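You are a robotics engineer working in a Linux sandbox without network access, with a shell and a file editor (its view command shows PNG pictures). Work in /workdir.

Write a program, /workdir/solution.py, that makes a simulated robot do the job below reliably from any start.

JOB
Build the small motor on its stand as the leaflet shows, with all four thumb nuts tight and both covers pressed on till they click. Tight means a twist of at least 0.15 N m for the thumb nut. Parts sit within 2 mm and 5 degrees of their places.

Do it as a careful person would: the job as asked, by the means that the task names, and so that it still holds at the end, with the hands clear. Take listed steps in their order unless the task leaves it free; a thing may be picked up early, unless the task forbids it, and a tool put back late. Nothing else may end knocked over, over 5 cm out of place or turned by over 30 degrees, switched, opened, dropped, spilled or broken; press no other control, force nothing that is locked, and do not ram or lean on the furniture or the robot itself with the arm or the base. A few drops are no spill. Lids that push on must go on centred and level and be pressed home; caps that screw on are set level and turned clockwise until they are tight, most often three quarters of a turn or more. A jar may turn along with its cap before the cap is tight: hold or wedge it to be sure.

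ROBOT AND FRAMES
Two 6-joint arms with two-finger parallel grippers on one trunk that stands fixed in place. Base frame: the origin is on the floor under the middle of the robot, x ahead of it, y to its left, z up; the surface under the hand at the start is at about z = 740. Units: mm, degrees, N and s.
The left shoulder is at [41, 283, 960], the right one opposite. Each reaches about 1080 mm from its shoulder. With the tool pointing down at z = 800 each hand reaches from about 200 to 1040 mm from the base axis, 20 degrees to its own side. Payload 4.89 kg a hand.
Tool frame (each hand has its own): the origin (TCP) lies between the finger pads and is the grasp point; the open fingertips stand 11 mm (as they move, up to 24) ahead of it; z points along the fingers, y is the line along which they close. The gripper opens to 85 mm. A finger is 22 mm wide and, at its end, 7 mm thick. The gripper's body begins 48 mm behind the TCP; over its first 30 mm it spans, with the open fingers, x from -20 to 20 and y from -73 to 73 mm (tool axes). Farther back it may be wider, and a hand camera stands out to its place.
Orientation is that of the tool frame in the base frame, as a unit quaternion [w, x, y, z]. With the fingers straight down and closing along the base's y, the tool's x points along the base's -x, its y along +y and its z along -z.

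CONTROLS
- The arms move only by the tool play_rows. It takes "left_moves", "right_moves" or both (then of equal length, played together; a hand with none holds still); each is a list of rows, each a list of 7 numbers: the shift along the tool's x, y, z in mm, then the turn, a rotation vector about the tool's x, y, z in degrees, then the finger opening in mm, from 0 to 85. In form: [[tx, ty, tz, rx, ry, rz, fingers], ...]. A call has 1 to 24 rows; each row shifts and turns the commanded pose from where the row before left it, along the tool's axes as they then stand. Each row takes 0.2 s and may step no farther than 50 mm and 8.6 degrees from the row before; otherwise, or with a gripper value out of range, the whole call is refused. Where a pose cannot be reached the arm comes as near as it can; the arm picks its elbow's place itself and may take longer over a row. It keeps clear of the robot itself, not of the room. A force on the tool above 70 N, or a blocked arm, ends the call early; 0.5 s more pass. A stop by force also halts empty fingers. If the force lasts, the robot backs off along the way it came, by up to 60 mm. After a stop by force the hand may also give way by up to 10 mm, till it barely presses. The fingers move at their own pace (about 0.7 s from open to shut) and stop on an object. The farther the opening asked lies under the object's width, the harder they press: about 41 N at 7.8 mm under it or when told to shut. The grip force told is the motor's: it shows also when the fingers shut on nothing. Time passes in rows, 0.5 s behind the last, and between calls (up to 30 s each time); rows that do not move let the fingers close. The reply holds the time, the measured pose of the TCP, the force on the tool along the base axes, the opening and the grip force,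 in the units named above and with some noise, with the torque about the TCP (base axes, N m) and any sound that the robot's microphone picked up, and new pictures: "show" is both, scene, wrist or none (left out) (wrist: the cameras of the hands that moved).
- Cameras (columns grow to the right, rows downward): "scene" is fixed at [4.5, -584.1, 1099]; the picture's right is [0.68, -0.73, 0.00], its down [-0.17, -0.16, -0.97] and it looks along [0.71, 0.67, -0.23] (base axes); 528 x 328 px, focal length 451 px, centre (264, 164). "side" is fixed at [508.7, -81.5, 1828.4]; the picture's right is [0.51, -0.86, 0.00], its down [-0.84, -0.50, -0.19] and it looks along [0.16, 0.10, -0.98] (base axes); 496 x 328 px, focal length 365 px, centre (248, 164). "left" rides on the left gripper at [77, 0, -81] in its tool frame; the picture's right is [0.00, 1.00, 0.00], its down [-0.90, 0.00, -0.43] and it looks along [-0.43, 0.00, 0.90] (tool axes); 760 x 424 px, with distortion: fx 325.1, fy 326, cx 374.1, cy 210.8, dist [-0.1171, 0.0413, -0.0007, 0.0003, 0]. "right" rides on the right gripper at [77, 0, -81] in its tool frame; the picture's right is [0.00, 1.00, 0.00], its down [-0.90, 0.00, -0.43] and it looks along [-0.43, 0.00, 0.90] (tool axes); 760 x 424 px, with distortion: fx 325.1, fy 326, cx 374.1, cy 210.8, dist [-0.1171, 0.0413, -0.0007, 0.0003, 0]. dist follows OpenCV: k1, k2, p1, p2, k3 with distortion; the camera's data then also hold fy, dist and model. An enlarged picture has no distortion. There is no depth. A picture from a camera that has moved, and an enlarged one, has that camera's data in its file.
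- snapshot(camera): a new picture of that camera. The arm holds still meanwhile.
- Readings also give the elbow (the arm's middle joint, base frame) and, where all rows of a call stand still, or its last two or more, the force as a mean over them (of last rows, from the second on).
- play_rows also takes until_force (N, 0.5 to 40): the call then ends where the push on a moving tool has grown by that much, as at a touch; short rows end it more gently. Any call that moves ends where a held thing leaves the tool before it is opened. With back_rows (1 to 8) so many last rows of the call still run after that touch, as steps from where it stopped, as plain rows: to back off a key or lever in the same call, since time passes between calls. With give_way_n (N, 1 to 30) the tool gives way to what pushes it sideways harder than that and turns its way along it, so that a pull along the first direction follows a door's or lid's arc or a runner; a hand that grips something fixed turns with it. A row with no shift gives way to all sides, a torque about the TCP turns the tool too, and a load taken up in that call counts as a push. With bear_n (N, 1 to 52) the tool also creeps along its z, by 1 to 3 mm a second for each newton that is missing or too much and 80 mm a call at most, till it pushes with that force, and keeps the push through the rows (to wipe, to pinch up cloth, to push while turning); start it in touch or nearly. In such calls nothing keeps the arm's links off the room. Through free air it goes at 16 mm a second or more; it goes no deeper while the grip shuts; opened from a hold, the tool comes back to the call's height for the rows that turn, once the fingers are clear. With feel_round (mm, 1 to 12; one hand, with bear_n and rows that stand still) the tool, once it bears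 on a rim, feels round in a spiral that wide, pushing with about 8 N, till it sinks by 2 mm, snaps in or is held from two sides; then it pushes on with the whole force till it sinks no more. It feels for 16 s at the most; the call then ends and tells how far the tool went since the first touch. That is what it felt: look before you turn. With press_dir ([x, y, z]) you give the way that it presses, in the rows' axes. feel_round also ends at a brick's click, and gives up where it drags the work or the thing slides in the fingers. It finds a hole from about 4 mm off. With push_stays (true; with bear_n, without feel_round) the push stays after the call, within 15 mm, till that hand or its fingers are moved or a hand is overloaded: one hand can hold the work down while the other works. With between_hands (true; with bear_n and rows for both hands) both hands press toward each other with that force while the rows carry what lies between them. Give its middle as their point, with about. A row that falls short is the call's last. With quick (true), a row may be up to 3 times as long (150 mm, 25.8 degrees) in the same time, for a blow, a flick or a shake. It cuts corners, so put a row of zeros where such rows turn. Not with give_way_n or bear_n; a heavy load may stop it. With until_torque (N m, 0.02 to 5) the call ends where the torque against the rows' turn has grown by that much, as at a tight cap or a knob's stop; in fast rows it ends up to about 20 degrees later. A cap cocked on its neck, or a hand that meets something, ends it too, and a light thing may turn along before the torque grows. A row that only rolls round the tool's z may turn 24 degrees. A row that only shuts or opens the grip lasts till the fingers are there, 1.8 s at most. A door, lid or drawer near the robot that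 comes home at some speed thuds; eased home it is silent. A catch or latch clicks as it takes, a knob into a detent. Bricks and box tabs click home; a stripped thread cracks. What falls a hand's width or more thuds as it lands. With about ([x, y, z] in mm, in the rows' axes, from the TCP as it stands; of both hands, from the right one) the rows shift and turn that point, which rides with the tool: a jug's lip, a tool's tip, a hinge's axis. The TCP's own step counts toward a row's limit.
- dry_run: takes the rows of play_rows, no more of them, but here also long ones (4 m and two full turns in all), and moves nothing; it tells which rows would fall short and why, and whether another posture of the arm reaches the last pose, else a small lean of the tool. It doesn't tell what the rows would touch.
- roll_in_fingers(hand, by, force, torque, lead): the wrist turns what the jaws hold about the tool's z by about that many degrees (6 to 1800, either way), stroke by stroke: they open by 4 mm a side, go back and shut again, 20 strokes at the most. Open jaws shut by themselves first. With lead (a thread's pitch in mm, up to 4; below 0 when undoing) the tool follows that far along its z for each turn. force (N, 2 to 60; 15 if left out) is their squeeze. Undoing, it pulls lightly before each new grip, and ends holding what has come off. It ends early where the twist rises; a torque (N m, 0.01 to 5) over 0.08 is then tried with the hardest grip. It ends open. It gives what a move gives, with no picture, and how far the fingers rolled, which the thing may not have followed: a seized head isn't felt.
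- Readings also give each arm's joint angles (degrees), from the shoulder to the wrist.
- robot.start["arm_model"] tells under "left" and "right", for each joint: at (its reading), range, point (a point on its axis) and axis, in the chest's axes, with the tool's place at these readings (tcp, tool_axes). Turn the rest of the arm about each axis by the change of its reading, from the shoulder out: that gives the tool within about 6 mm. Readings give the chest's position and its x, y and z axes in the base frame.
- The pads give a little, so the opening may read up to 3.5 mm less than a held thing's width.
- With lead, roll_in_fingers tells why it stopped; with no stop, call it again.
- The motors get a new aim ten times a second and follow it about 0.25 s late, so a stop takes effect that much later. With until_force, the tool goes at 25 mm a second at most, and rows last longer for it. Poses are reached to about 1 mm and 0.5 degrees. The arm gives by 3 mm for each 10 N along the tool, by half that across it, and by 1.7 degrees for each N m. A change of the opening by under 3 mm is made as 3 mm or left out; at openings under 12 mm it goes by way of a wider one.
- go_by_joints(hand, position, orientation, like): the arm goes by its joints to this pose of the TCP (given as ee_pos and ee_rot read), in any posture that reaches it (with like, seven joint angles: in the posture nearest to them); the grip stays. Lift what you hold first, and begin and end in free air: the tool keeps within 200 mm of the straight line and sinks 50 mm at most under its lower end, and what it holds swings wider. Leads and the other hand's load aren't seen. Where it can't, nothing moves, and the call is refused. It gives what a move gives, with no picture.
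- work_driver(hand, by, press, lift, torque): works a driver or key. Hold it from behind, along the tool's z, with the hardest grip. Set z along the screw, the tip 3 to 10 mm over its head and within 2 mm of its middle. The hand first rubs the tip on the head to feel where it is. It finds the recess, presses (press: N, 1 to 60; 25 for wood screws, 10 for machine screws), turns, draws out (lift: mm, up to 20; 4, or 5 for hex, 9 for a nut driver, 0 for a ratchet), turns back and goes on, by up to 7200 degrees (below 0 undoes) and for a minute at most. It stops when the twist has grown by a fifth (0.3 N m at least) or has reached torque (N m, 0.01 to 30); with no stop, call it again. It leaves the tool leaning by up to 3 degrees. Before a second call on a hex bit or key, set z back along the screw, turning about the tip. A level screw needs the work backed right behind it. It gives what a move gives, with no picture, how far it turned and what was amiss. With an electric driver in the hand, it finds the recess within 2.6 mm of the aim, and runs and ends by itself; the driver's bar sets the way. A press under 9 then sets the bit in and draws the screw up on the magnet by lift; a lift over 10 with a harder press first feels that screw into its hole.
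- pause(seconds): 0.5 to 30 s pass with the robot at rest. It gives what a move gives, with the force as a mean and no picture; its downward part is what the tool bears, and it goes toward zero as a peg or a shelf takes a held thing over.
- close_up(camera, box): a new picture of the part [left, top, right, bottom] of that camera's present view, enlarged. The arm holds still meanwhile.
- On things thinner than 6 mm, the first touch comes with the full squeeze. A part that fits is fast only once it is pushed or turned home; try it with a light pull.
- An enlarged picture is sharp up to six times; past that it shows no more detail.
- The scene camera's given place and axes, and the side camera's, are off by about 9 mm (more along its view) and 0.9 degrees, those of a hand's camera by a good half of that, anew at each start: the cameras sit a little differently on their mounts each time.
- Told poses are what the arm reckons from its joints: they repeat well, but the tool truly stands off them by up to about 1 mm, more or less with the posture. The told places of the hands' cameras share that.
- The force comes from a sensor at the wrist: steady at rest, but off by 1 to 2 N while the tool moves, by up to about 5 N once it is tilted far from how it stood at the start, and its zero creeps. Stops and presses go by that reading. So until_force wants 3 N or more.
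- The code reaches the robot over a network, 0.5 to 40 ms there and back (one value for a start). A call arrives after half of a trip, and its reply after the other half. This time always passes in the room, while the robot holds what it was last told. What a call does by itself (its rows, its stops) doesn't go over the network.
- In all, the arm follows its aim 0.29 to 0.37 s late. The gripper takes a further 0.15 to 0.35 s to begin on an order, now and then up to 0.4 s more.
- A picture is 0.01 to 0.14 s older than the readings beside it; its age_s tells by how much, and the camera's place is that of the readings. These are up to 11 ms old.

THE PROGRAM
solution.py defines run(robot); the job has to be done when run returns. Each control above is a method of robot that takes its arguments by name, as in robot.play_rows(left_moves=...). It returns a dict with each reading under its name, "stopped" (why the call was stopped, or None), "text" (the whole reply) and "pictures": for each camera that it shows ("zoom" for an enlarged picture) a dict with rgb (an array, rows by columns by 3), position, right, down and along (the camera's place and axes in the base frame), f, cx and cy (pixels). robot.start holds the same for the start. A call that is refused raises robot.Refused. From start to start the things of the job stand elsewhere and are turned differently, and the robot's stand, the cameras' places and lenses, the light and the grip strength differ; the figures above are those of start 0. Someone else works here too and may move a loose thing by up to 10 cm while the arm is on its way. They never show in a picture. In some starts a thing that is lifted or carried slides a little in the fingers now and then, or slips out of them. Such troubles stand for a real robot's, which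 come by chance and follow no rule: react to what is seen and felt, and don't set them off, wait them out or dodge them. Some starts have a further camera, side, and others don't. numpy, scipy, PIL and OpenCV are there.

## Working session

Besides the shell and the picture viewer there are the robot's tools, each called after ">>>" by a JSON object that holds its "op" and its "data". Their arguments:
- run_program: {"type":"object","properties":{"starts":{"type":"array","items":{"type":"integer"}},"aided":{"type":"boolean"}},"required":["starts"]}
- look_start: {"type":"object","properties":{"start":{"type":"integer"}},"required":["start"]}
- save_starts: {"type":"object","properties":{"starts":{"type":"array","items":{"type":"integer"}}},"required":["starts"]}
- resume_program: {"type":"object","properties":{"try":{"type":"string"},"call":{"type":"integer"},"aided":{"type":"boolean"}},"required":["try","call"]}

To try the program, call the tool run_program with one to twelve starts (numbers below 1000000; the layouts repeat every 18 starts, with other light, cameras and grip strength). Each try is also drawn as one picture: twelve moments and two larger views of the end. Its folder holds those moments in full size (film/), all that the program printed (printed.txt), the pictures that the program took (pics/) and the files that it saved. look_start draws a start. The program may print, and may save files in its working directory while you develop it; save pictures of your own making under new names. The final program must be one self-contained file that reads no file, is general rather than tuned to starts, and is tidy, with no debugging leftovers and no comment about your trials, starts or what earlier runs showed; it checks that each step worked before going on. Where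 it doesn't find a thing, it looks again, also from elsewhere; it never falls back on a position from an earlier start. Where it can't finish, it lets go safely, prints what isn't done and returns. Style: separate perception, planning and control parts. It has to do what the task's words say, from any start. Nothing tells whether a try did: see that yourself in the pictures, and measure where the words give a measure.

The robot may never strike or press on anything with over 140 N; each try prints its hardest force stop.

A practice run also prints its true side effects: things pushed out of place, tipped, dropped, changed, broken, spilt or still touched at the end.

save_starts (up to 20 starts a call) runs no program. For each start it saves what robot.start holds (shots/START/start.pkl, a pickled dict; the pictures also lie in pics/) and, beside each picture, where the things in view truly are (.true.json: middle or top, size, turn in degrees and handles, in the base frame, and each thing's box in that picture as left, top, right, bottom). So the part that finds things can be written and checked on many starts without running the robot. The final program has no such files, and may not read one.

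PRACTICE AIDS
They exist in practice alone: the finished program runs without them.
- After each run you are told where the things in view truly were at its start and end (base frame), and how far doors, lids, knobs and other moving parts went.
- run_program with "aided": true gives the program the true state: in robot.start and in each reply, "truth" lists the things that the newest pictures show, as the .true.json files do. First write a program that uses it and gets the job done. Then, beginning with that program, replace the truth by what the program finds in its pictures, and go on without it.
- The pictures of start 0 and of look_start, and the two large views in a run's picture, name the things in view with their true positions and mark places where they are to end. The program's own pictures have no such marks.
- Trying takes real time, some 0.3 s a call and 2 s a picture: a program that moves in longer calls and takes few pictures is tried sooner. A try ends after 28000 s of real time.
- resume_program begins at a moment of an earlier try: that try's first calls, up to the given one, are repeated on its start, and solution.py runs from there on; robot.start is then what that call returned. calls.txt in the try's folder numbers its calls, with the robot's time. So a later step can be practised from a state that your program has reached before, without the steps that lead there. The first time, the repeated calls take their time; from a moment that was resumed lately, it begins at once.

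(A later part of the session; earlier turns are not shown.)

```bash
cd /workdir; cat dev/src/10_geometry.py dev/src/20_models.py
```

```text
"""Builds the small motor on its stand, step by step as its leaflet shows.

Perception fits edge models of the parts to pictures of the hand cameras, planning picks the arm
and the grip for each part, and control moves the arms and feels each part home.
Units: mm, degrees, N, in the robot's base frame unless said otherwise.
"""
import contextlib
import copy
import functools
import itertools
from dataclasses import dataclass, replace

import cv2
import numpy as np
from scipy import ndimage
from scipy.spatial.transform import Rotation

# =================================================================================================
# Geometry
# =================================================================================================

UP = np.array([0.0, 0.0, 1.0])
TABLE_Z = 740.0


def vec(*values):
    return np.array(values, float)


def turn(x=0.0, y=0.0, z=0.0):
    """The rotation matrix of a rotation vector given in degrees."""
    return cv2.Rodrigues(np.radians(vec(x, y, z)))[0]


def turn_vector(R):
    return np.degrees(Rotation.from_matrix(R).as_rotvec())


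def wrap(angle, period=360.0):
    return (angle + period / 2) % period - period / 2


def unit(v):
    return v / np.maximum(np.linalg.norm(v, axis=-1, keepdims=True), 1e-9)


class Pose:
    """A frame: its origin p and its axes, the columns of R."""

    def __init__(self, p=(0, 0, 0), R=None):
        self.p = np.array(p, float)
        self.R = np.eye(3) if R is None else R

    def __matmul__(self, other):
        return Pose(self.apply(other.p), self.R @ other.R)

    def apply(self, points):
        return np.asarray(points, float) @ self.R.T + self.p

    def local(self, points):
        return (np.asarray(points, float) - self.p) @ self.R

    def inverse(self):
        return Pose(-self.p @ self.R, self.R.T)

    def shifted(self, shift):
        return Pose(self.p + shift, self.R)

    def raised(self, height):
        return self.shifted(UP * height)

    def nudged(self, step):
        """Shifted by step[:3] and turned by step[3:] about its origin, along the parent's axes."""
        return Pose(self.p + step[:3], turn(*step[3:6]) @ self.R)

    @property
    def yaw(self):
        return float(np.degrees(np.arctan2(self.R[1, 0], self.R[0, 0])))

    @property
    def tilt(self):
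        return float(np.degrees(np.arccos(np.clip(self.R[2, 2], -1, 1))))


def upright(p, yaw=0.0):
    return Pose(p, turn(z=yaw))


def hand_down(yaw=0.0, lean=0.0):
    """Tool axes with the fingers down, the camera looking toward yaw and the tips leant that way."""
    return turn(z=yaw) @ turn(y=180.0 - lean)


def hand_yaw(R):
    return float(np.degrees(np.arctan2(-R[0, 1], R[1, 1])))


def fingertip(opening):
    """How far the fingertips stand ahead of the TCP; the linkage swings them out as they shut."""
    return np.sqrt(57.5 ** 2 - (opening / 2 - 5.5) ** 2) - 33.0


# =================================================================================================
# Shapes: solids that know their own edges and what they hide
# =================================================================================================

def ring(radius, z, at=(0, 0), arc=(0, 360)):
    """Points and tangents along a level circle."""
    count = int(np.clip(radius * 5, 28, 110) * (arc[1] - arc[0]) / 360) + 1
    a = np.radians(arc[0] + (arc[1] - arc[0]) * (np.arange(count) + 0.5) / count)
    c, s = np.cos(a), np.sin(a)
    return np.column_stack([at[0] + radius * c, at[1] + radius * s, z + 0 * a, -s, c, 0 * a])


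def line(a, b, spacing=1.5):
    """Points and tangents along a straight edge."""
    a, b = vec(*a), vec(*b)
    count = max(3, int(np.linalg.norm(b - a) / spacing))
    t = (np.arange(count)[:, None] + 0.5) / count
    return np.hstack([a + t * (b - a), np.tile(unit(b - a), (count, 1))])


def frame(half_x, half_y, z, at=(0, 0), corner=0.0, spacing=1.5):
    """Points and tangents round a level rectangle, with rounded corners if they are large."""
    x, y, edges = half_x - corner, half_y - corner, []
    for s in (-1, 1):
        edges.append(line((at[0] - x, at[1] + s * half_y, z), (at[0] + x, at[1] + s * half_y, z), spacing))
        edges.append(line((at[0] + s * half_x, at[1] - y, z), (at[0] + s * half_x, at[1] + y, z), spacing))
    if corner > 3:
        for k, (sx, sy) in enumerate([(1, 1), (-1, 1), (-1, -1), (1, -1)]):
            edges.append(ring(corner, z, (at[0] + sx * x, at[1] + sy * y), (90 * k, 90 * k + 90)))
    return np.vstack(edges)


def prism_distance(across, z, low, high):
    """Signed distance to an upright prism, given the signed distance to its section."""
    along = np.maximum(low - z, z - high)
    return np.hypot(np.maximum(across, 0), np.maximum(along, 0)) + np.minimum(np.maximum(across, along), 0)


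@dataclass
class Tube:
    """An upright cylinder, perhaps bored; with outline, its two sides count as edges."""
    radius: float
    low: float
    high: float
    bore: float = 0.0
    at: tuple = (0.0, 0.0)
    outline: bool = False

    def distance(self, p):
        r = np.hypot(p[..., 0] - self.at[0], p[..., 1] - self.at[1])
        across = np.maximum(r - self.radius, self.bore - r) if self.bore else r - self.radius
        return prism_distance(across, p[..., 2], self.low, self.high)

    def hull(self):
        return np.vstack([ring(self.radius, z, self.at)[::2, :3] for z in (self.low, self.high)])

    def sides(self, eye):
        d = eye[:2] - self.at
        if not self.outline or np.hypot(*d) < self.radius + 8:
            return []
        toward, half = np.arctan2(d[1], d[0]), np.arccos(self.radius / np.hypot(*d))
        feet = [self.at + self.radius * vec(np.cos(a), np.sin(a)) for a in (toward - half, toward + half)]
        spacing = max(0.6, (self.high - self.low) / 24)
        return [line((*f, self.low + 0.8), (*f, self.high - 0.8), spacing) for f in feet]


@dataclass
class Block:
    """An upright box, its upright edges rounded by corner."""
    half_x: float
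    half_y: float
    low: float
    high: float
    at: tuple = (0.0, 0.0)
    corner: float = 0.0

    def distance(self, p):
        dx = np.abs(p[..., 0] - self.at[0]) - self.half_x + self.corner
        dy = np.abs(p[..., 1] - self.at[1]) - self.half_y + self.corner
        across = np.hypot(np.maximum(dx, 0), np.maximum(dy, 0)) + np.minimum(np.maximum(dx, dy), 0)
        return prism_distance(across - self.corner, p[..., 2], self.low, self.high)

    def hull(self):
        return np.array(list(itertools.product((self.at[0] - self.half_x, self.at[0] + self.half_x),
                                               (self.at[1] - self.half_y, self.at[1] + self.half_y),
                                               (self.low, self.high))), float)

    def sides(self, eye):
        return []


class Shape:
    """Edges to look for in a picture, the solids that may hide them or stand in the way, and the underside's edges."""

    def __init__(self, edges=(), solids=(), under=()):
        self.edges, self.solids, self.under = list(edges), list(solids), list(under)

    def samples(self, eye):
        sides = [edge for solid in self.solids for edge in solid.sides(eye)]
        return np.vstack(self.edges + sides + (self.under if eye[2] < 0 else []))

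    def distance(self, points):
        return np.min([solid.distance(points) for solid in self.solids], axis=0)

# =================================================================================================
# Models of the parts, the fixtures and the hand. A part's origin is the middle of its foot.
# =================================================================================================

MAT, BLACK, GREY, GOLD, RED, BLUE, GREEN, UNKNOWN = range(8)


def annulus(inner, outer, z):
    """Points spread over a level ring or disc."""
    return np.vstack([ring(r, z)[::3, :3] for r in np.linspace(inner, outer, 3)])


def panel(half_x, half_y, z, at=(0, 0)):
    """Points spread over a level rectangle."""
    return np.array([(at[0] + x, at[1] + y, z) for x in np.linspace(-half_x, half_x, 7)
                     for y in np.linspace(-half_y, half_y, 7)])


def wall(radius, low, high):
    """Points spread over the side of a cylinder."""
    return np.vstack([ring(radius, z)[::3, :3] for z in np.linspace(low, high, 3)])


def surround(half_x, half_y=None):
    """Points on the bench round a part."""
    return (ring(half_x, 0)[::2] if half_y is None else frame(half_x, half_y, 0, spacing=5))[:, :3]


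def mark(face, half_u, half_v, is_dark):
    """Points over a patterned face, the way it looks, and which of the points are dark."""
    u, v = np.mgrid[-half_u:half_u + 0.1:0.6, -half_v:half_v + 0.1:0.6].reshape(2, -1)
    return face.apply(np.column_stack([u, v, 0 * u])), face.R[:, 2], is_dark(u, v)


def side_marks(half_y, half_u, half_v, is_dark):
    """The same pattern in the middle of both long faces of a box 26 mm high."""
    faces = [upright((0, 0, 13), yaw) @ Pose((0, -half_y, 0), turn(x=90)) for yaw in (0, 180)]
    return [mark(face, half_u, half_v, is_dark) for face in faces]


def box_shape(half_x, half_y, height, more=(), under=()):
    posts = [line((x, y, 1), (x, y, height - 1)) for x in (-half_x + 0.15, half_x - 0.15)
             for y in (-half_y + 0.15, half_y - 0.15)]
    rims = [frame(half_x - 0.1, half_y - 0.1, z, corner=0.8, spacing=0.8) for z in (0.2, height - 0.2)]
    return Shape(rims + posts + list(more), [Block(half_x, half_y, 0, height)], under)


@dataclass(eq=False)
class Kind:
    """A kind of part: how it looks and how it is held."""
    name: str
    count: int
    shape: Shape
    height: float
    radius: float  # of the circle that holds its footprint
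    patches: list  # (points, colours, least share of the points that show one of the colours)
    widths: tuple  # between the pads, for a grip along its x and along its y; one value if round
    depth: float  # how far below its top the fingertips go where there is room
    period: float = 0.0  # the turn after which its outline repeats; 0 if round

    @property
    def bulk(self):
        """About how wide it looks, whichever way it lies."""
        return 1.15 * (self.radius ** 2 * self.height * (2.0 if self.period else np.pi)) ** (1 / 3)

    @property
    def middle(self):
        return UP * self.height / 2

    def corners(self):
        return np.vstack([solid.hull() for solid in self.shape.solids])

    @property
    def size(self):
        return np.ptp(self.corners, axis=0)

    def around(self, middle, R):
        """The pose, turned by R, that has the part's middle at this point."""
        return Pose(middle - R @ self.middle, R)

    def lowest(self, pose):
        return pose.apply(self.corners)[:, 2].min()


RODS = [(35.0, 35.0), (35.0, -35.0), (-35.0, -35.0), (-35.0, 35.0)]
SCREWS = [(x, y) for x in (-6, 0, 6) for y in (-4, 4)]

BLOCK = Kind("terminal block", 1, box_shape(10, 9, 24, [ring(2, 24.6, at)[::2] for at in SCREWS]), 24.8, 13.5,
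             [(frame(8.7, 7.7, 24)[:, :3], (GREEN,), 0.45),
              (np.array([(*at, 24.6) for at in SCREWS]), (GREY, MAT), 0.3), (surround(15, 14), (MAT,), 0.5)],
             (20.0, 18.0), 17.0, 180.0)
CAPACITOR = Kind("capacitor", 1, box_shape(13, 9, 26), 26.0, 16.0,
                 [(panel(11, 7, 26), (GOLD,), 0.9), (frame(13.2, 9.2, 22, spacing=3)[:, :3], (GOLD,), 0.0),
                  (surround(18, 14), (MAT,), 0.5)], (26.0, 18.0), 17.0, 180.0)
LID = Kind("terminal box lid", 1, box_shape(29.6, 14.3, 26, under=[frame(27.7, 12.3, 0, spacing=1.5)]), 26.0, 33.0,
           [(panel(27, 12, 26), (GREY,), 0.9), (surround(35, 20), (MAT,), 0.6)], (59.2, 28.6), 16.0, 180.0)
BEARING = Kind("bearing", 2,
               Shape([ring(13.25, 9.6), ring(8.5, 9.6), ring(6.75, 10), ring(15.3, 10), ring(16, 9.2),
                      ring(16, 0.7)], [Tube(16, 0, 9.6, 6.1)], [ring(r, 0) for r in (6.75, 8.5, 13.25)]), 10.0, 16.0,
               [(annulus(10, 12, 10), (RED,), 0.6), (annulus(1, 4, 10), (BLACK, MAT, GREY), 0.6),
                (surround(22), (MAT,), 0.5)], (32.0,), 8.0)
STATOR = Kind("stator", 1,
              Shape([ring(37, 62.7), ring(39.7, 63), ring(20.4, 46)],
                    [Tube(41, 0, 60, 37.2), Tube(39.8, 0, 62.8, 37.2), Tube(37, 0, 46, 20.5), Tube(33, 46, 57, 24)]),
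              64.0, 42.0,
              [(ring(38, 62.8)[:, :3], (BLUE,), 0.4), (annulus(26, 30, 58), (RED, GOLD, GREY, BLACK), 0.7),
               (surround(50), (MAT,), 0.5)], (82.5,), 24.0)
ROTOR = Kind("rotor", 1,
             Shape([ring(3.9, 132), ring(5, 130.8), ring(5.9, 114.4), ring(8.5, 94.2), ring(16.5, 82.1),
                    ring(20, 76), ring(19.9, 45)],
                   [Tube(5, 114, 131, outline=True), Tube(6, 94, 114, outline=True),
                    Tube(8.6, 82, 94, outline=True), Tube(16.5, 41, 82), Tube(20, 45, 76, outline=True),
                    Tube(6, 0, 40, outline=True)], [ring(6, 1), ring(8.5, 39.5), ring(16.5, 40.5)]), 132.0, 20.0,
             [(annulus(10.5, 15.5, 82.3), (GREY,), 0.7), (wall(20.3, 50, 72), (BLACK, GREY, MAT), 0.0),
              (ring(24, 77)[::2, :3], (MAT,), 0.5), (annulus(1, 3, 132), (GREY, BLACK), 0.5)], (10.0,), 15.0)
SHIELD = Kind("rear end shield", 1,
              Shape([frame(44, 44, 11, corner=8, spacing=2), frame(44, 44, 3, corner=8, spacing=3),
                     ring(6.8, 21.6), ring(19.9, 23), ring(20.6, 22)] + [ring(2.7, 11, at) for at in RODS],
                    [Block(44, 44, 3, 11, corner=8), Tube(20.6, 11, 22.5, 6.9), Tube(35, 0, 3)]), 23.0, 59.0,
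              [(frame(39, 39, 11, corner=14, spacing=4)[:, :3], (GREY,), 0.85), (annulus(10, 18, 23), (GREY,), 0.8),
               (annulus(0.5, 3, 22), (BLACK, MAT), 0.3), (surround(51, 51), (MAT,), 0.6)], (41.0, 41.0), 10.0, 90.0)
SLEEVE = Kind("spacer sleeve", 4,
              Shape([ring(6.1, 12), ring(6.45, 11.5), ring(2.85, 11.2), ring(6.45, 0.4)],
                    [Tube(6.45, 0, 11.7, 2.9, outline=True)], [ring(2.85, 0.8), ring(6.1, 0)]), 12.0, 6.5,
              [(annulus(1, 4.5, 12), (BLACK,), 0.8), (wall(6.6, 4, 9), (BLACK,), 0.0),
               (surround(11.5), (MAT,), 0.7)], (12.9,), 9.0)
NUT = Kind("thumb nut", 4,
           Shape([ring(2.85, 9.1), ring(3.55, 10), ring(10.2, 10), ring(10.7, 9.3), ring(10.7, 0.5)],
                 [Tube(10.7, 0, 9.6, 2.9, outline=True)], [ring(3.55, 0), ring(10.2, 0)]), 10.0, 11.0,
           [(annulus(5, 9, 10), (GOLD,), 0.8), (surround(15.5), (MAT,), 0.7)], (21.4,), 8.0)
WHEEL = Kind("encoder wheel", 1,
             Shape([ring(5.05, 13.4), ring(8.4, 14), ring(9, 13.3), ring(16.9, 1.5), ring(9, 1.5)],
                   [Tube(9, 1.5, 13.6, 5.1, outline=True), Tube(17, 0, 1.5, 5.1)], [ring(5.05, 0), ring(16.9, 0)]), 14.0, 17.0,
             [(annulus(6.3, 7.7, 14), (GOLD,), 0.6), (annulus(11, 15.5, 1.5), (GREY, BLACK), 0.6),
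              (surround(22), (MAT,), 0.5)], (18.0,), 10.0)
COVER = Kind("encoder cover", 1,
             Shape([ring(21.9, 36.3), ring(23.45, 34.8), ring(23.45, 0.6)], [Tube(23.45, 0.5, 35, outline=True)],
                   [ring(21.1, 0)]), 36.0, 23.5,
             [(annulus(4, 20, 36), (BLACK, GREY), 0.85), (wall(23.7, 6, 30), (BLACK,), 0.0),
              (surround(30), (MAT,), 0.6)],
             (46.9,), 19.0)
KINDS = [STATOR, SHIELD, ROTOR, COVER, LID, CAPACITOR, BEARING, WHEEL, BLOCK, NUT, SLEEVE]
EITHER_WAY_UP = (BEARING, STATOR, SLEEVE, NUT)
WAISTS = {SLEEVE: 8.5, NUT: 6.5, BEARING: 6.5, WHEEL: 0.75, ROTOR: 61.0}  # where a lying part is held, if off its middle

# What tells a fallen part's top from its foot: screws, the words of a label, a warning sign, an open mouth.
WORDS = [(-7.3, 3.1, 1.3), (-2.4, 3.1, 1.5), (4.75, 3.1, 3.45), (-3.2, -3.4, 4.7), (5.4, -3.4, 1.8)]
COVER_RIM = ring(22.3, 0)[:, :3]
MARKS = {
    BLOCK: [mark(Pose(UP * 24.4), 8.4, 6.6, lambda u, v: np.all([np.hypot(u - a, v - b) > 2 for a, b in SCREWS], 0))],
    CAPACITOR: side_marks(9, 9.6, 6.6,
                          lambda u, v: np.any([(abs(u - a) < half) & (abs(v - b) < 2.1) for a, b, half in WORDS], 0)),
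    LID: side_marks(14.3, 8.4, 7.2, lambda u, v: (v > -6.8) & (abs(u) < 0.58 * (6.7 - v))),
    COVER: [(np.vstack([0.87 * COVER_RIM, COVER_RIM]), -UP, np.repeat([True, False], len(COVER_RIM)))]}

# The stand's origin is the middle of the front end shield's upper face; the terminal box lies toward -x.
STAND_HEIGHT = 44.4
BOX_X = -72.1
ROD_TOP = 96.0
ROD_SOLIDS = [Tube(2.5, 0, ROD_TOP - 1.5, at=at, outline=True) for at in RODS]
BASE_PLATE, FRONT_PLATE = Block(95, 75, -STAND_HEIGHT, -34.4, (-25, 0)), Block(44, 44, -8, 0, corner=8)
BOLTS = [Tube(6, -34.4, -30.5, at=(x, y)) for x in (-110, 60) for y in (-65, 65)]
STAND = Shape([frame(44, 44, 0, corner=8, spacing=2), ring(7.1, 0), ring(17.05, 7.5), ring(19.9, 7.4),
               ring(35.4, 2.5)] + [ring(1.6, ROD_TOP - 0.2, at) for at in RODS],
              [BASE_PLATE, Block(51, 51, -STAND_HEIGHT, -3), FRONT_PLATE, Tube(20, 0, 7.4, 16.5),
               Block(15, 30, -8, 0, (BOX_X, 0)), Block(12, 27.4, 0, 8.7, (BOX_X, 0))] + ROD_SOLIDS + BOLTS)
PLAIN = [BASE_PLATE, FRONT_PLATE, SHIELD.shape.solids[0]]  # on their tops a fallen part stands out
ROD_TIP = Shape([ring(1.6, 12.0 - 0.2)], [Tube(1.6, 0, 11.5)])  # in the frame of a nut that is home
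PITCH = 0.8
MOTOR_BOUNDS = Block(48, 48, -5, ROD_TOP).hull()
STAND_PATCHES = [(annulus(22, 40, 0), (GREY,), 0.8), (panel(7, 22, 8, (BOX_X, 0)), (BLACK,), 0.6),
                 (np.vstack([panel(1, 8, -3, (47.5 * s, 38 * t)) for s in (-1, 1) for t in (-1, 1)]
                            + [panel(8, 1, -3, (38 * s, 47.5 * t)) for s in (-1, 1) for t in (-1, 1)]),
                  (RED, GOLD), 0.4)]

POST = Kind("rotor rest", 1,
            Shape([ring(6, 43.3), ring(16, 43.3), frame(30, 30, 3)], [Tube(16, 0, 43, 6), Block(30, 30, 0, 3)]),
            43.3, 43.0,
            [(annulus(8.5, 14, 43.3), (GREY,), 0.8), (frame(25, 25, 3, spacing=4)[:, :3], (GREY,), 0.8),
             (annulus(0.5, 3, 43.3), (BLACK, MAT), 0.3), (surround(36, 36), (MAT,), 0.5)], (32.0,), 0.0, 90.0)

# The leaflet is a tent; its origin is the middle of the foot of its front, which leans back along +x.
LEAFLET_FRONT = Pose(R=turn(y=30.0))
LEAFLET_SHEET = Shape([], [Block(3, 217, -5, 312, (3, 0))])
LEAFLET_FLOOR = Shape([], [Block(150, 217, 0, 8, (160, 0))])
LEAFLET_PATCHES = [
    (LEAFLET_FRONT.apply([(0, y, 4) for y in range(-205, 206, 10)]), (GREY,), 0.6),
    (LEAFLET_FRONT.apply([(0, y, z) for y in (-208, 208) for z in range(10, 120, 8)]), (GREY,), 0.6),
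    (LEAFLET_FRONT.apply([(0, y, z) for y in range(-200, 201, 25) for z in (20, 45, 70)]), (GREY,), 0.5),
    (np.array([(-7.0, y, 0) for y in range(-225, 226, 10)]), (MAT,), 0.6),
    (np.array([(x, y, 0.0) for x in (0, 4, 8, 12) for y in (-230, -224, 224, 230)]), (MAT,), 0.0)]

CAMERA_MOUNT = Pose((77.0, 0.0, -81.0), turn(y=-25.5) @ turn(z=90.0))  # in the tool frame, as told


def hand_solids(opening):
    """The gripper's pads, finger links, body and camera, in the tool frame."""
    half, tip, solids = opening / 2, fingertip(opening), []
    for s in (-1, 1):
        solids += [Block(11, 3.75, tip - 37.5, tip, (0, s * (half + 3.75))),
                   Block(8, 4, tip - 38, tip - 7, (0, s * (half + 11))),
                   Block(14, 15, tip - 58, tip - 37, (0, s * (half + 17)))]
    reach = max(half + 32, 62)
    return solids + [Block(20, max(half + 14, 22), -70, tip - 39), Block(14, reach, -100, tip - 52),
                     Block(20, 43, -100, -66), Tube(39, -150, -92), Block(14, 20, -115, -80, (-40, 0)),
                     Block(17, 16, -108, -73, (79, 0)), Block(18, 12, -118, -92, (50, 0))]


def pad_shape(opening):
    """The bright side faces of the two pads, as the hand's own camera sees them."""
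    half, tip, edges = opening / 2, fingertip(opening), []
    for s in (-1, 1):
        edges += [line((11, s * (half + y), tip - 34), (11, s * (half + y), tip - 6), 1.0) for y in (1.55, 6.8)]
        edges += [line((11, s * (half + 2), tip - z), (11, s * (half + 6.4), tip - z), 0.4) for z in (2.25, 36.3)]
    return Shape(edges, [Block(1, 1, -1, 0)])
```

```bash
cd /workdir; cat dev/src/30_vision.py dev/src/35_detect.py
```

```text
# =================================================================================================
# Perception: pictures and edge fitting
# =================================================================================================

class View:
    """One picture with its camera. The camera's told pose is put right by the mount's offset."""

    def __init__(self, picture, mount=None):
        self.rgb = picture["rgb"]
        axes = np.column_stack([picture["right"], picture["down"], picture["along"]])
        self.told = Pose(picture["position"], Rotation.from_matrix(axes).as_matrix())
        self.pose = self.told @ (mount or Pose())
        self.focal = vec(picture["f"], picture.get("fy", picture["f"]))
        self.centre = vec(picture["cx"], picture["cy"]) - 0.5
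        self.dist = picture.get("dist")
        self.screens = []  # (shape, pose) of what else stands in the picture
        self._levels = {}

    def project(self, points, pose=None):
        q = (pose or self.pose).local(points)
        xy = q[..., :2] / np.maximum(q[..., 2:], 1.0)
        if self.dist is not None:
            r2 = np.minimum((xy * xy).sum(-1, keepdims=True), 4.0)
            xy = xy * (1 + r2 * (self.dist[0] + r2 * self.dist[1]))
        return xy * self.focal + self.centre

    def rays(self, pixels):
        xy = bent = (np.asarray(pixels, float) - self.centre) / self.focal
        for _ in range(8 if self.dist is not None else 0):
            r2 = (xy * xy).sum(-1, keepdims=True)
            xy = bent / (1 + r2 * (self.dist[0] + r2 * self.dist[1]))
        return np.concatenate([xy, np.ones_like(xy[..., :1])], -1) @ self.pose.R.T

    def on_level(self, pixels, z):
        rays = self.rays(pixels)
        return self.pose.p + rays * (z - self.pose.p[2]) / np.minimum(rays[..., 2:], -1e-3)

    def shows(self, pixels, border=2):
        height, width = self.rgb.shape[:2]
        return ((pixels > border) & (pixels < (width - 1 - border, height - 1 - border))).all(-1)

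    def scale(self, point):
        """Pixels per mm at a point."""
        return self.focal[0] / max(self.pose.local(point)[2], 20.0)

    def tones(self, blur):
        """The picture in tones that weigh dark and bright edges alike, blurred by so many pixels."""
        blur = round(max(blur, 0.7) * 2) / 2
        if blur not in self._levels:
            self._levels[blur] = cv2.GaussianBlur(np.sqrt(self.rgb.astype(np.float32) + 6), (0, 0), blur)
        return self._levels[blur]


def read_pixels(image, pixels):
    flat = pixels.reshape(-1, 2).astype(np.float32)
    padded = np.resize(flat, (-(-len(flat) // 512) * 512, 2)).reshape(-1, 512, 2)
    values = cv2.remap(image, padded, None, cv2.INTER_LINEAR, borderMode=cv2.BORDER_REPLICATE)
    return values.reshape(-1, *image.shape[2:])[:len(flat)].reshape(*pixels.shape[:-1], *image.shape[2:])


RAY_STEPS = np.concatenate([np.arange(0.5, 8, 0.7), np.arange(8, 150, 2.5)])


def unhidden(view, points, screens, margin):
    rays = points[:, None] + unit(view.pose.p - points)[:, None] * RAY_STEPS[:, None]
    before_camera = RAY_STEPS < np.linalg.norm(view.pose.p - points, axis=1)[:, None] - 25
    hidden = np.zeros(len(points), bool)
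    for shape, pose in screens:
        hidden |= ((shape.distance(pose.local(rays)) < margin) & before_camera).any(1)
    return ~hidden


def edges_in_view(view, shape, pose):
    """The shape's edge points that the view can see, in the shape's frame, with their normals in the picture."""
    samples = shape.samples(pose.local(view.pose.p))
    points = pose.apply(samples[:, :3])
    pixels = view.project(points)
    along = view.project(pose.apply(samples[:, :3] + 0.1 * samples[:, 3:])) - pixels
    keep = view.shows(pixels, 4) & (np.linalg.norm(along, axis=1) > 0.025 * view.scale(pose.p))
    keep[keep] = unhidden(view, points[keep], [(shape, pose)], -0.35)
    keep[keep] = unhidden(view, points[keep], view.screens, -0.1)
    return samples[keep, :3], unit(along[keep])[:, ::-1] * (1, -1)


EDGE_LEVEL = 0.55  # the step in tone that counts as half an edge


def edge_scores(view, points, normals, poses, blur):
    """For each pose, how well the picture's edges lie along the given ones, from 0 to 1."""
    sigma = max(blur * view.scale(poses[0].p), 1.0)
    image = view.tones(sigma)
    stride = max(1, len(points) // 260)
    points, normals = points[::stride], normals[::stride]
    pixels = view.project(np.stack([pose.apply(points) for pose in poses]))

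    def step(direction):
        change = read_pixels(image, pixels + direction * sigma) - read_pixels(image, pixels - direction * sigma)
        return np.sqrt(np.einsum("...k,...k", change, change))

    strength = np.maximum(step(normals) - step(normals[:, ::-1] * (1, -1)), 0)
    return (strength / (strength + EDGE_LEVEL) * view.shows(pixels)).mean(1)


def search(view, shape, guess, reach, step, yaws=(0.0,), axes=None):
    """The pose near guess, on a grid of level shifts and turns, whose edges match the picture best."""
    axes = np.eye(3)[:2] if axes is None else axes
    grid = np.arange(-np.ceil(reach / step), np.ceil(reach / step) + 1) * step
    shifts = [vec(a, b) @ axes for a in grid for b in grid if np.hypot(a, b) <= reach + step / 2]
    best = (0.0, guess)
    for yaw in yaws:
        turned = guess.nudged(vec(0, 0, 0, 0, 0, yaw))
        points, normals = edges_in_view(view, shape, turned)
        if len(points) >= 12:
            poses = [turned.shifted(shift) for shift in shifts]
            scores = edge_scores(view, points, normals, poses, 0.55 * step)
            best = max(best, (scores.max(), poses[scores.argmax()]), key=lambda found: found[0])
    return best[1], best[0]


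def nearest_edges(view, pixels, normals, window):
    """Along each normal, the offset in pixels of the likeliest edge within the window, and its weight."""
    sigma = max(window / 5, 0.9)
    spacing = sigma / 2
    count = int(window / spacing) + 3
    offsets = np.arange(-count, count + 1) * spacing
    across = pixels[:, None] + normals[:, None] * offsets[:, None]
    aside = normals[:, None, ::-1] * (1, -1) * max(1.5, sigma)
    profile = sum(read_pixels(view.tones(sigma), across + k * aside) for k in (-1, 0, 1)) / 3
    strength = np.linalg.norm(profile[:, 2:] - profile[:, :-2], axis=2) * 2
    before, middle, after = strength[:, :-2], strength[:, 1:-1], strength[:, 2:]
    offsets = offsets[2:-2]
    merit = middle * (middle >= before) * (middle > after) * np.exp(-0.5 * (offsets / (0.6 * window)) ** 2)
    rows, k = np.arange(len(pixels)), merit.argmax(1)
    a, b, c = before[rows, k], middle[rows, k], after[rows, k]
    found = offsets[k] + spacing * np.clip(0.5 * (a - c) / np.minimum(a - 2 * b + c, -1e-6), -0.5, 0.5)
    return found, (merit[rows, k] > 0) * b * b / (b * b + EDGE_LEVEL ** 2)


@dataclass
class Fit:
    values: np.ndarray
    support: float  # the share of the visible edges that were found in their place
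    count: int
    pose: Pose = None


def fit_edges(scene, spread, windows):
    """Finds the values for which scene(values), a list of (view, camera pose, shape, pose), matches the pictures.

    spread is how far each value may be expected from zero; windows are the search widths in mm.
    """
    spread = np.asarray(spread, float)
    values, free = np.zeros(len(spread)), np.flatnonzero(spread)
    support, count = 0.0, 0
    for window in windows:
        matches = []
        for view, camera, shape, pose in scene(values):
            view.pose = camera
            points, normals = edges_in_view(view, shape, pose)
            if len(points) == 0:
                return Fit(values, 0.0, 0)
            pixels, scale = view.project(pose.apply(points)), view.scale(pose.p)
            offsets, weights = nearest_edges(view, pixels, normals, max(window * scale, 2.0))
            matches.append((points, normals, pixels + normals * offsets[:, None], weights, scale))

        def misses(x):
            return np.concatenate([((view.project(pose.apply(points), camera) - found) * normals).sum(1) / scale
                                   for (view, camera, _, pose), (points, normals, found, _, scale)
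                                   in zip(scene(x), matches)])

        weights = np.concatenate([m[3] for m in matches])
        grain = np.concatenate([np.full(len(m[0]), max(window / 4, 0.45 / m[4])) for m in matches])
        miss = misses(values)
        slope = np.column_stack([(misses(values + 0.01 * np.eye(len(values))[k]) - miss) * 100 for k in free])
        change = np.zeros(len(free))
        for _ in range(5):
            w = weights / (1 + ((miss + slope @ change) / grain) ** 2) / (3 * grain) ** 2
            change = -np.linalg.solve((slope.T * w) @ slope + np.diag(spread[free] ** -2),
                                      slope.T @ (w * miss) + values[free] / spread[free] ** 2)
        values[free] += change
        support = float(np.mean((weights > 0.25) & (np.abs(miss + slope @ change) < 2 * grain)))
        count = len(miss)
    for view, camera, _, _ in scene(values):
        view.pose = camera
    return Fit(values, support, count)


FINE = (1.2, 0.8, 0.5, 0.5)


def fit_pose(views, shape, guess, spread, windows=FINE):
    """Refines a pose; spread gives the doubt in x, y, z and in the turns about them (0 holds one fixed)."""
    fit = fit_edges(lambda x: [(v, v.pose, shape, guess.nudged(x)) for v in views], spread, windows)
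    fit.pose = guess.nudged(fit.values)
    return fit


def fit_mount(pads):
    """The hand camera's true pose against its told one, from (view, shape) of the hand's own pads."""
    view, shape = pads[0]
    view.pose = view.told
    found = [search(view, shape, view.tool.shifted(view.pose.R[:, 2] * depth), 10, 0.8, axes=view.pose.R.T[:2])
             for depth in np.arange(-12, 12.1, 1.5)]
    rough = Pose(view.pose.R.T @ (view.tool.p - max(found, key=lambda f: f[1])[0].p))
    fit = fit_edges(lambda x: [(v, v.told @ rough.nudged(x), s, v.tool) for v, s in pads],
                    (2, 2, 2, 0.6, 0.6, 0.6), FINE)
    note("pads", rough.nudged(fit.values), fit.support)
    return rough.nudged(fit.values)


def locate_stand(view, guess):
    """The bare stand's pose to within a few mm, from a rough guess."""
    rough = search(view, STAND, guess, 33, 3, np.arange(-18, 19, 3))[0]
    return search(view, STAND, rough, 4.5, 1.5, np.arange(-3, 3.1, 1.5))[0]


def fit_mount_and_stand(pads, views, mount, guess):
    """The camera's mount and the stand's pose together, from the pads and from views of the bare stand."""
    stand = search(views[0], STAND, guess, 6, 1.5, (-2, 0, 2))[0]
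    fit = fit_edges(lambda x: [(v, v.told @ mount.nudged(x), s, v.tool) for v, s in pads]
                    + [(v, v.told @ mount.nudged(x), STAND, stand.nudged(x[6:])) for v in views],
                    (1, 1, 1, 0.5, 0.5, 0.5, 3, 3, 2, 0, 0, 2), (3.0, 2.0) + FINE)
    return mount.nudged(fit.values), stand.nudged(fit.values[6:]), fit.support

# =================================================================================================
# Perception: finding things in wide pictures by their colours
# =================================================================================================

def colour_offsets(view):
    """Each pixel's red, blue and brightness against the green bench top, as logarithms."""
    rgb = cv2.GaussianBlur(view.rgb.astype(np.float32), (0, 0), 0.8) + 5
    log = np.log(rgb)
    red, blue, light = log[..., 0] - log[..., 1], log[..., 2] - log[..., 1], np.log(rgb.mean(2))
    bench = (red < -0.15) & (blue < -0.05) & (red + blue < -0.4) & (rgb[..., 1] > 45)
    if bench.sum() < 200:
        return red + 0.42, blue + 0.35, light - np.log(100.0)
    return [channel - np.median(channel[bench]) for channel in (red, blue, light)]


def colour_map(view):
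    """Sorts the pixels into the colours of the parts; what the view's screens cover is unknown."""
    red, blue, light = colour_offsets(view)
    glare = view.rgb[..., 0] > 222
    colours = np.full(red.shape, MAT, np.uint8)
    colours[((red + blue > 0.42) & (red > 0.17)) | glare] = GREY
    colours[(red < -0.17) & (blue < 0.1) & (red + blue < -0.25)] = GREEN
    colours[(light < -1.25) | ((light < -0.62) & (red + blue > 0.36))] = BLACK
    colours[((red > 0.36) & (red - blue > 0.62) & (light > -1.2)) | (glare & (red - blue > 0.3))] = GOLD
    colours[(red > 0.85) & (red + 1.2 * blue > 0.75) & (light > -1.2)] = RED
    colours[(blue > 0.6) & (blue - red > 0.6)] = BLUE
    for shape, pose in view.screens:
        for solid in shape.solids:
            paint(colours, view, pose.apply(solid.hull()), UNKNOWN)
    return colours


def paint(image, view, points, value, rim=2):
    """Fills the outline of a convex body, given by points of its hull."""
    depth = view.pose.local(points)[:, 2]
    if (depth > 20).sum() >= 3:
        pixels = np.clip(view.project(points[depth > 20]), -4000, 4000)
        hull = cv2.convexHull(np.round(pixels).astype(np.int32))
        cv2.fillConvexPoly(image, hull, value)
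        cv2.polylines(image, [hull], True, value, 2 * rim)


def colours_at(view, colours, points):
    pixels = view.project(points)
    index = np.clip(np.round(pixels).astype(int), 0, (colours.shape[1] - 1, colours.shape[0] - 1))
    return np.where(view.shows(pixels, 0), colours[index[..., 1], index[..., 0]], UNKNOWN)


def match_patches(view, colours, patches, shape, guess, reach, step, yaws=(0.0,)):
    """The pose near guess at which the patches show their colours best: (score, pose); 0 if none will do."""
    grid = np.arange(-reach, reach + step / 2, step)
    shifts = np.array([(a, b, 0) for a in grid for b in grid])
    best = (0.0, guess)
    for yaw in yaws:
        pose = guess.nudged(vec(0, 0, 0, 0, 0, yaw))
        total, allowed = np.zeros(len(shifts)), np.ones(len(shifts), bool)
        for points, wanted, least in patches:
            points = pose.apply(points)
            if shape is not None:
                points = points[unhidden(view, points, [(shape, pose)], -0.4)]
            found = colours_at(view, colours, points + shifts[:, None])
            known = (found != UNKNOWN).sum(1)
            share = np.isin(found, wanted).sum(1) / np.maximum(known, 1)
            seen = known >= max(1, 0.4 * len(points))
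            allowed &= (seen & (share >= least)) | (least == 0)
            total += np.where(seen, share, 0.7)
        scores = total * allowed / len(patches)
        top = scores >= scores.max() - 0.004
        if scores.max() > best[0]:
            best = (float(scores.max()), pose.shifted(shifts[top].mean(0)))
    return best


CELL = 2.0
BENCH_GRID = np.stack(np.meshgrid(np.arange(300.0, 1250.0, CELL), np.arange(-800.0, 900.0, CELL), 0.0,
                                  indexing="ij"), -1)[:, :, 0]


def grid_in_view(view):
    """The part of the bench's grid that the view may show."""
    shown = np.zeros(BENCH_GRID[::10, ::10].shape[:2], bool)
    for z in (TABLE_Z, TABLE_Z + 90):
        points = BENCH_GRID[::10, ::10] + UP * z
        shown |= view.shows(view.project(points), -20) & (view.pose.local(points)[..., 2] > 20)
    rows, columns = np.nonzero(shown) if shown.any() else ([0], [0])
    return BENCH_GRID[10 * min(rows):10 * max(rows) + 10, 10 * min(columns):10 * max(columns) + 10]


def bench_top(colours):
    """Marks the convex outline of the bench top in a picture."""
    bare = cv2.morphologyEx((colours == MAT).astype(np.uint8), cv2.MORPH_OPEN, np.ones((9, 9)))
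    _, labels, stats, _ = cv2.connectedComponentsWithStats(bare)
    large = 1 + np.flatnonzero(stats[1:, cv2.CC_STAT_AREA] > 0.03 * bare.size)
    points, top = cv2.findNonZero(np.isin(labels, large).astype(np.uint8)), np.zeros_like(bare)
    return top if points is None else cv2.fillConvexPoly(top, cv2.convexHull(points), 1)


def seeds(view, colours, patches, foot, limit=12):
    """Places on the bench at which a thing's level patches, taken as rings, show their colours."""
    grid, shares = grid_in_view(view), []
    for points, wanted, least in patches:
        radii = np.hypot(points[:, 0], points[:, 1])
        if least and np.ptp(points[:, 2]) < 1 and np.abs(points[:, :2].mean(0)).max() < 3:
            inner, outer = np.percentile(radii, (100, 100) if wanted == (MAT,) else (0, 60))
            size = int(outer / CELL) + 2
            distance = CELL * np.hypot(*np.mgrid[-size:size + 1, -size:size + 1])
            kernel = ((distance >= inner - 1) & (distance <= outer + 1)).astype(np.float32)
            found = colours_at(view, colours, grid + UP * (foot + points[0, 2]))
            shares.append(cv2.filter2D(np.isin(found, wanted).astype(np.float32), -1, kernel / kernel.sum()))
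    size = int(np.abs(patches[0][0][:, :2]).max() / CELL) + 2
    merit = cv2.GaussianBlur(shares[0] + np.mean(shares, 0), (0, 0), 0.6 + size / 8)
    peaks = (merit == cv2.dilate(merit, np.ones((size + 3, size + 3)))) & (shares[0] > 0.6 * patches[0][2])
    peaks &= ndimage.binary_erosion(colours_at(view, bench_top(colours), grid + UP * TABLE_Z) == 1, iterations=2)
    return grid[peaks][np.argsort(-merit[peaks])[:limit]] + UP * foot


@dataclass(eq=False)
class Part:
    kind: Kind
    pose: Pose
    score: float = 0.0


def hull(kind, pose):
    return pose.apply(kind.corners)


def silhouette(view, kind, pose):
    mask = np.zeros(view.rgb.shape[:2], np.uint8)
    for solid in kind.shape.solids:
        paint(mask, view, pose.apply(solid.hull()), 1)
    return mask > 0


def fit_on_bench(views, kind, guess, reach, swing=6.0):
    """Fits the edges of a part that stands on the bench, within reach mm and swing degrees of the guess."""
    step = max(1.2 / views[0].scale(guess.p), reach / 8, 0.5)
    yaws = np.arange(-swing, swing + 1, min(swing / 2, 80 * step / kind.radius)) if kind.period else (0.0,)
    pose = search(views[0], kind.shape, guess, reach, step, yaws)[0]
    return fit_pose(views, kind.shape, pose, (2, 2, 0, 0, 0, 3 * bool(kind.period)), (2 * step, step, 0.6 * step, 0.5))


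def detect(view, kinds=KINDS):
    """The loose parts that stand upright on the bench in this view."""
    colours, candidates, parts = colour_map(view), [], []
    for kind in kinds:
        yaws = np.arange(0.0, kind.period or 1.0, 10.0)
        reach, step = (4.0, 1.0) if kind.radius < 20 else (18.0 if kind is LID else 8.0, 2.0)
        for seed in seeds(view, colours, kind.patches, TABLE_Z):
            score, pose = match_patches(view, colours, kind.patches, kind.shape, upright(seed), reach, step, yaws)
            if score > 0.68 and view.shows(view.project(hull(kind, pose))).mean() > 0.85:
                boxy = kind in (BLOCK, CAPACITOR)
                fit = fit_on_bench([view], kind, pose, 11.0 if boxy else 4.0, 90.0 if boxy else 8.0)
                score = match_patches(view, colours, kind.patches, kind.shape, fit.pose, 1.0, 1.0)[0]
                candidates.append(Part(kind, fit.pose, score * fit.support))
    taken = np.zeros(colours.shape, bool)
    for part in sorted(candidates, key=lambda c: -c.score - c.kind.radius / 200):
        mask = silhouette(view, part.kind, part.pose)
        if part.score > 0.45 and taken[mask].mean() < 0.5:
            taken |= mask
            parts.append(part)
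    return parts


def has_gone(view, colours, part):
    """Whether the view shows bare bench where the part stood."""
    found = colours_at(view, colours, part.pose.apply(part.kind.patches[0][0]))
    return np.mean(found == MAT) > 0.7 and fit_on_bench([view], part.kind, part.pose, 3.0).support < 0.4


def find_stand(view):
    colours = colour_map(view)
    found = [match_patches(view, colours, STAND_PATCHES, None, upright(seed), 12, 2, np.arange(-24, 25, 4))
             for seed in seeds(view, colours, STAND_PATCHES, TABLE_Z + STAND_HEIGHT)]
    return max(found, key=lambda f: f[0], default=(0.0, None))


def find_leaflet(view, stand):
    """The leaflet stands somewhere behind the stand, facing the robot."""
    colours = colour_map(view)
    loose = [(points, wanted, 0.0) for points, wanted, _ in LEAFLET_PATCHES]
    guess = upright((*stand.apply((230, 0, 0))[:2], TABLE_Z), stand.yaw)
    _, rough = match_patches(view, colours, loose, None, guess, 162, 6, np.arange(-18, 19, 3))
    return match_patches(view, colours, LEAFLET_PATCHES, None, rough, 16, 2, np.arange(-3, 3.1, 0.5))


# =================================================================================================
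# Perception: close views of the motor and of a part in the hand
# =================================================================================================

def among(view, things):
    """The view, with these (shape, pose) standing in it as well."""
    other = copy.copy(view)
    other.screens = view.screens + list(things)
    return other


def fit_motor(view, fitted, guess, spread):
    """The stand's pose from the edges of the end shields; fitted are the seats that have their parts."""
    things = [(STAND, Pose())] + [(seat.kind.shape, seat.pose(Pose())) for seat in fitted]
    scene = []
    for shape, place in things:
        own = among(view, [(s, guess @ p) for s, p in things if p is not place])
        if shape in (STAND, SHIELD.shape) and len(edges_in_view(own, shape, guess @ place)[0]) > 20:
            scene.append((own, shape, place))
    if not scene:
        return Fit(np.zeros(6), 0.0, 0, guess)
    fit = fit_edges(lambda x: [(v, view.pose, shape, guess.nudged(x) @ place) for v, shape, place in scene],
                    spread, (3.0, 2.0) + FINE)
    fit.pose = guess.nudged(fit.values)
    return fit


def fit_seated(view, kind, place, highest):
    """Fits a part that should stand at this place, or straight above it."""
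    points, normals = edges_in_view(view, kind.shape, place)
    if len(points) < 12:
        return Fit(np.zeros(6), 0.0, 0, place)
    poses = [place.raised(height) for height in np.arange(-2.0, highest, 0.5)]
    guess = poses[edge_scores(view, points, normals, poses, 0.3).argmax()]
    return fit_pose([view], kind.shape, guess, (0.3, 0.3, 1.5, 0, 0, 1.5 * bool(kind.period)))


def nut_gap(view, place):
    """How far a nut is from bearing, by how its top lies against the tip of its rod; None if that isn't clear."""
    nut = fit_seated(view, NUT, place, 8.0)
    height, behind = nut.pose.p[2] - place.p[2], among(view, [(NUT.shape, nut.pose)])
    foot = nut.pose.raised(-height)
    tip = fit_pose([behind], ROD_TIP, search(behind, ROD_TIP, foot, 1.2, 0.2)[0], (1, 1, 0, 0, 0, 0), (0.6, 0.4, 0.3))
    rays = unit(nut.pose.p + UP * NUT.height - view.pose.p)
    along = unit(rays[:2])
    gap = height + (tip.pose.p - foot.p)[:2] @ along * rays[2] / np.hypot(*rays[:2])
    note(" nut", height, nut.support, tip.pose.p - foot.p, tip.support, "gap", gap)
    return gap if nut.support > 0.5 and tip.support > 0.7 and abs(gap - height) < 1.6 else None


def fit_in_hand(view, kind, held, tip, spread):
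    """Refines a part's pose in the tool frame; it turns about a point between the pads, tip mm ahead of the TCP."""
    pivot = Pose((0, 0, tip))
    fit = fit_edges(lambda x: [(view, view.pose, kind.shape, view.tool @ pivot.nudged(x) @ pivot.inverse() @ held)],
                    spread, (2.0,) + FINE)
    fit.pose = pivot.nudged(fit.values) @ pivot.inverse() @ held
    return fit


def search_in_hand(view, kind, held, tip):
    """A part's pose in the tool frame after it has slid or swung between the pads."""
    pivot, found = Pose((0, 0, tip)), []
    for swing in np.arange(-24, 25, min(6.0, 150 / kind.height)):
        guess = view.tool @ pivot.nudged(vec(0, 0, 0, 0, swing, 0)) @ pivot.inverse() @ held
        pose, score = search(view, kind.shape, guess, 10, 1.25, axes=view.tool.R.T[::2])
        found.append((score - abs(swing) / 2000, view.tool.inverse() @ pose))
    starts = [pose for _, pose in sorted(found, key=lambda f: -f[0])[:3]]
    fits = [fit_in_hand(view, kind, pose, tip, (1.5, 0.3, 1.5, 0.3, 3, 1.0 * bool(kind.period))) for pose in starts]
    return max(fits, key=lambda fit: fit.support)
```

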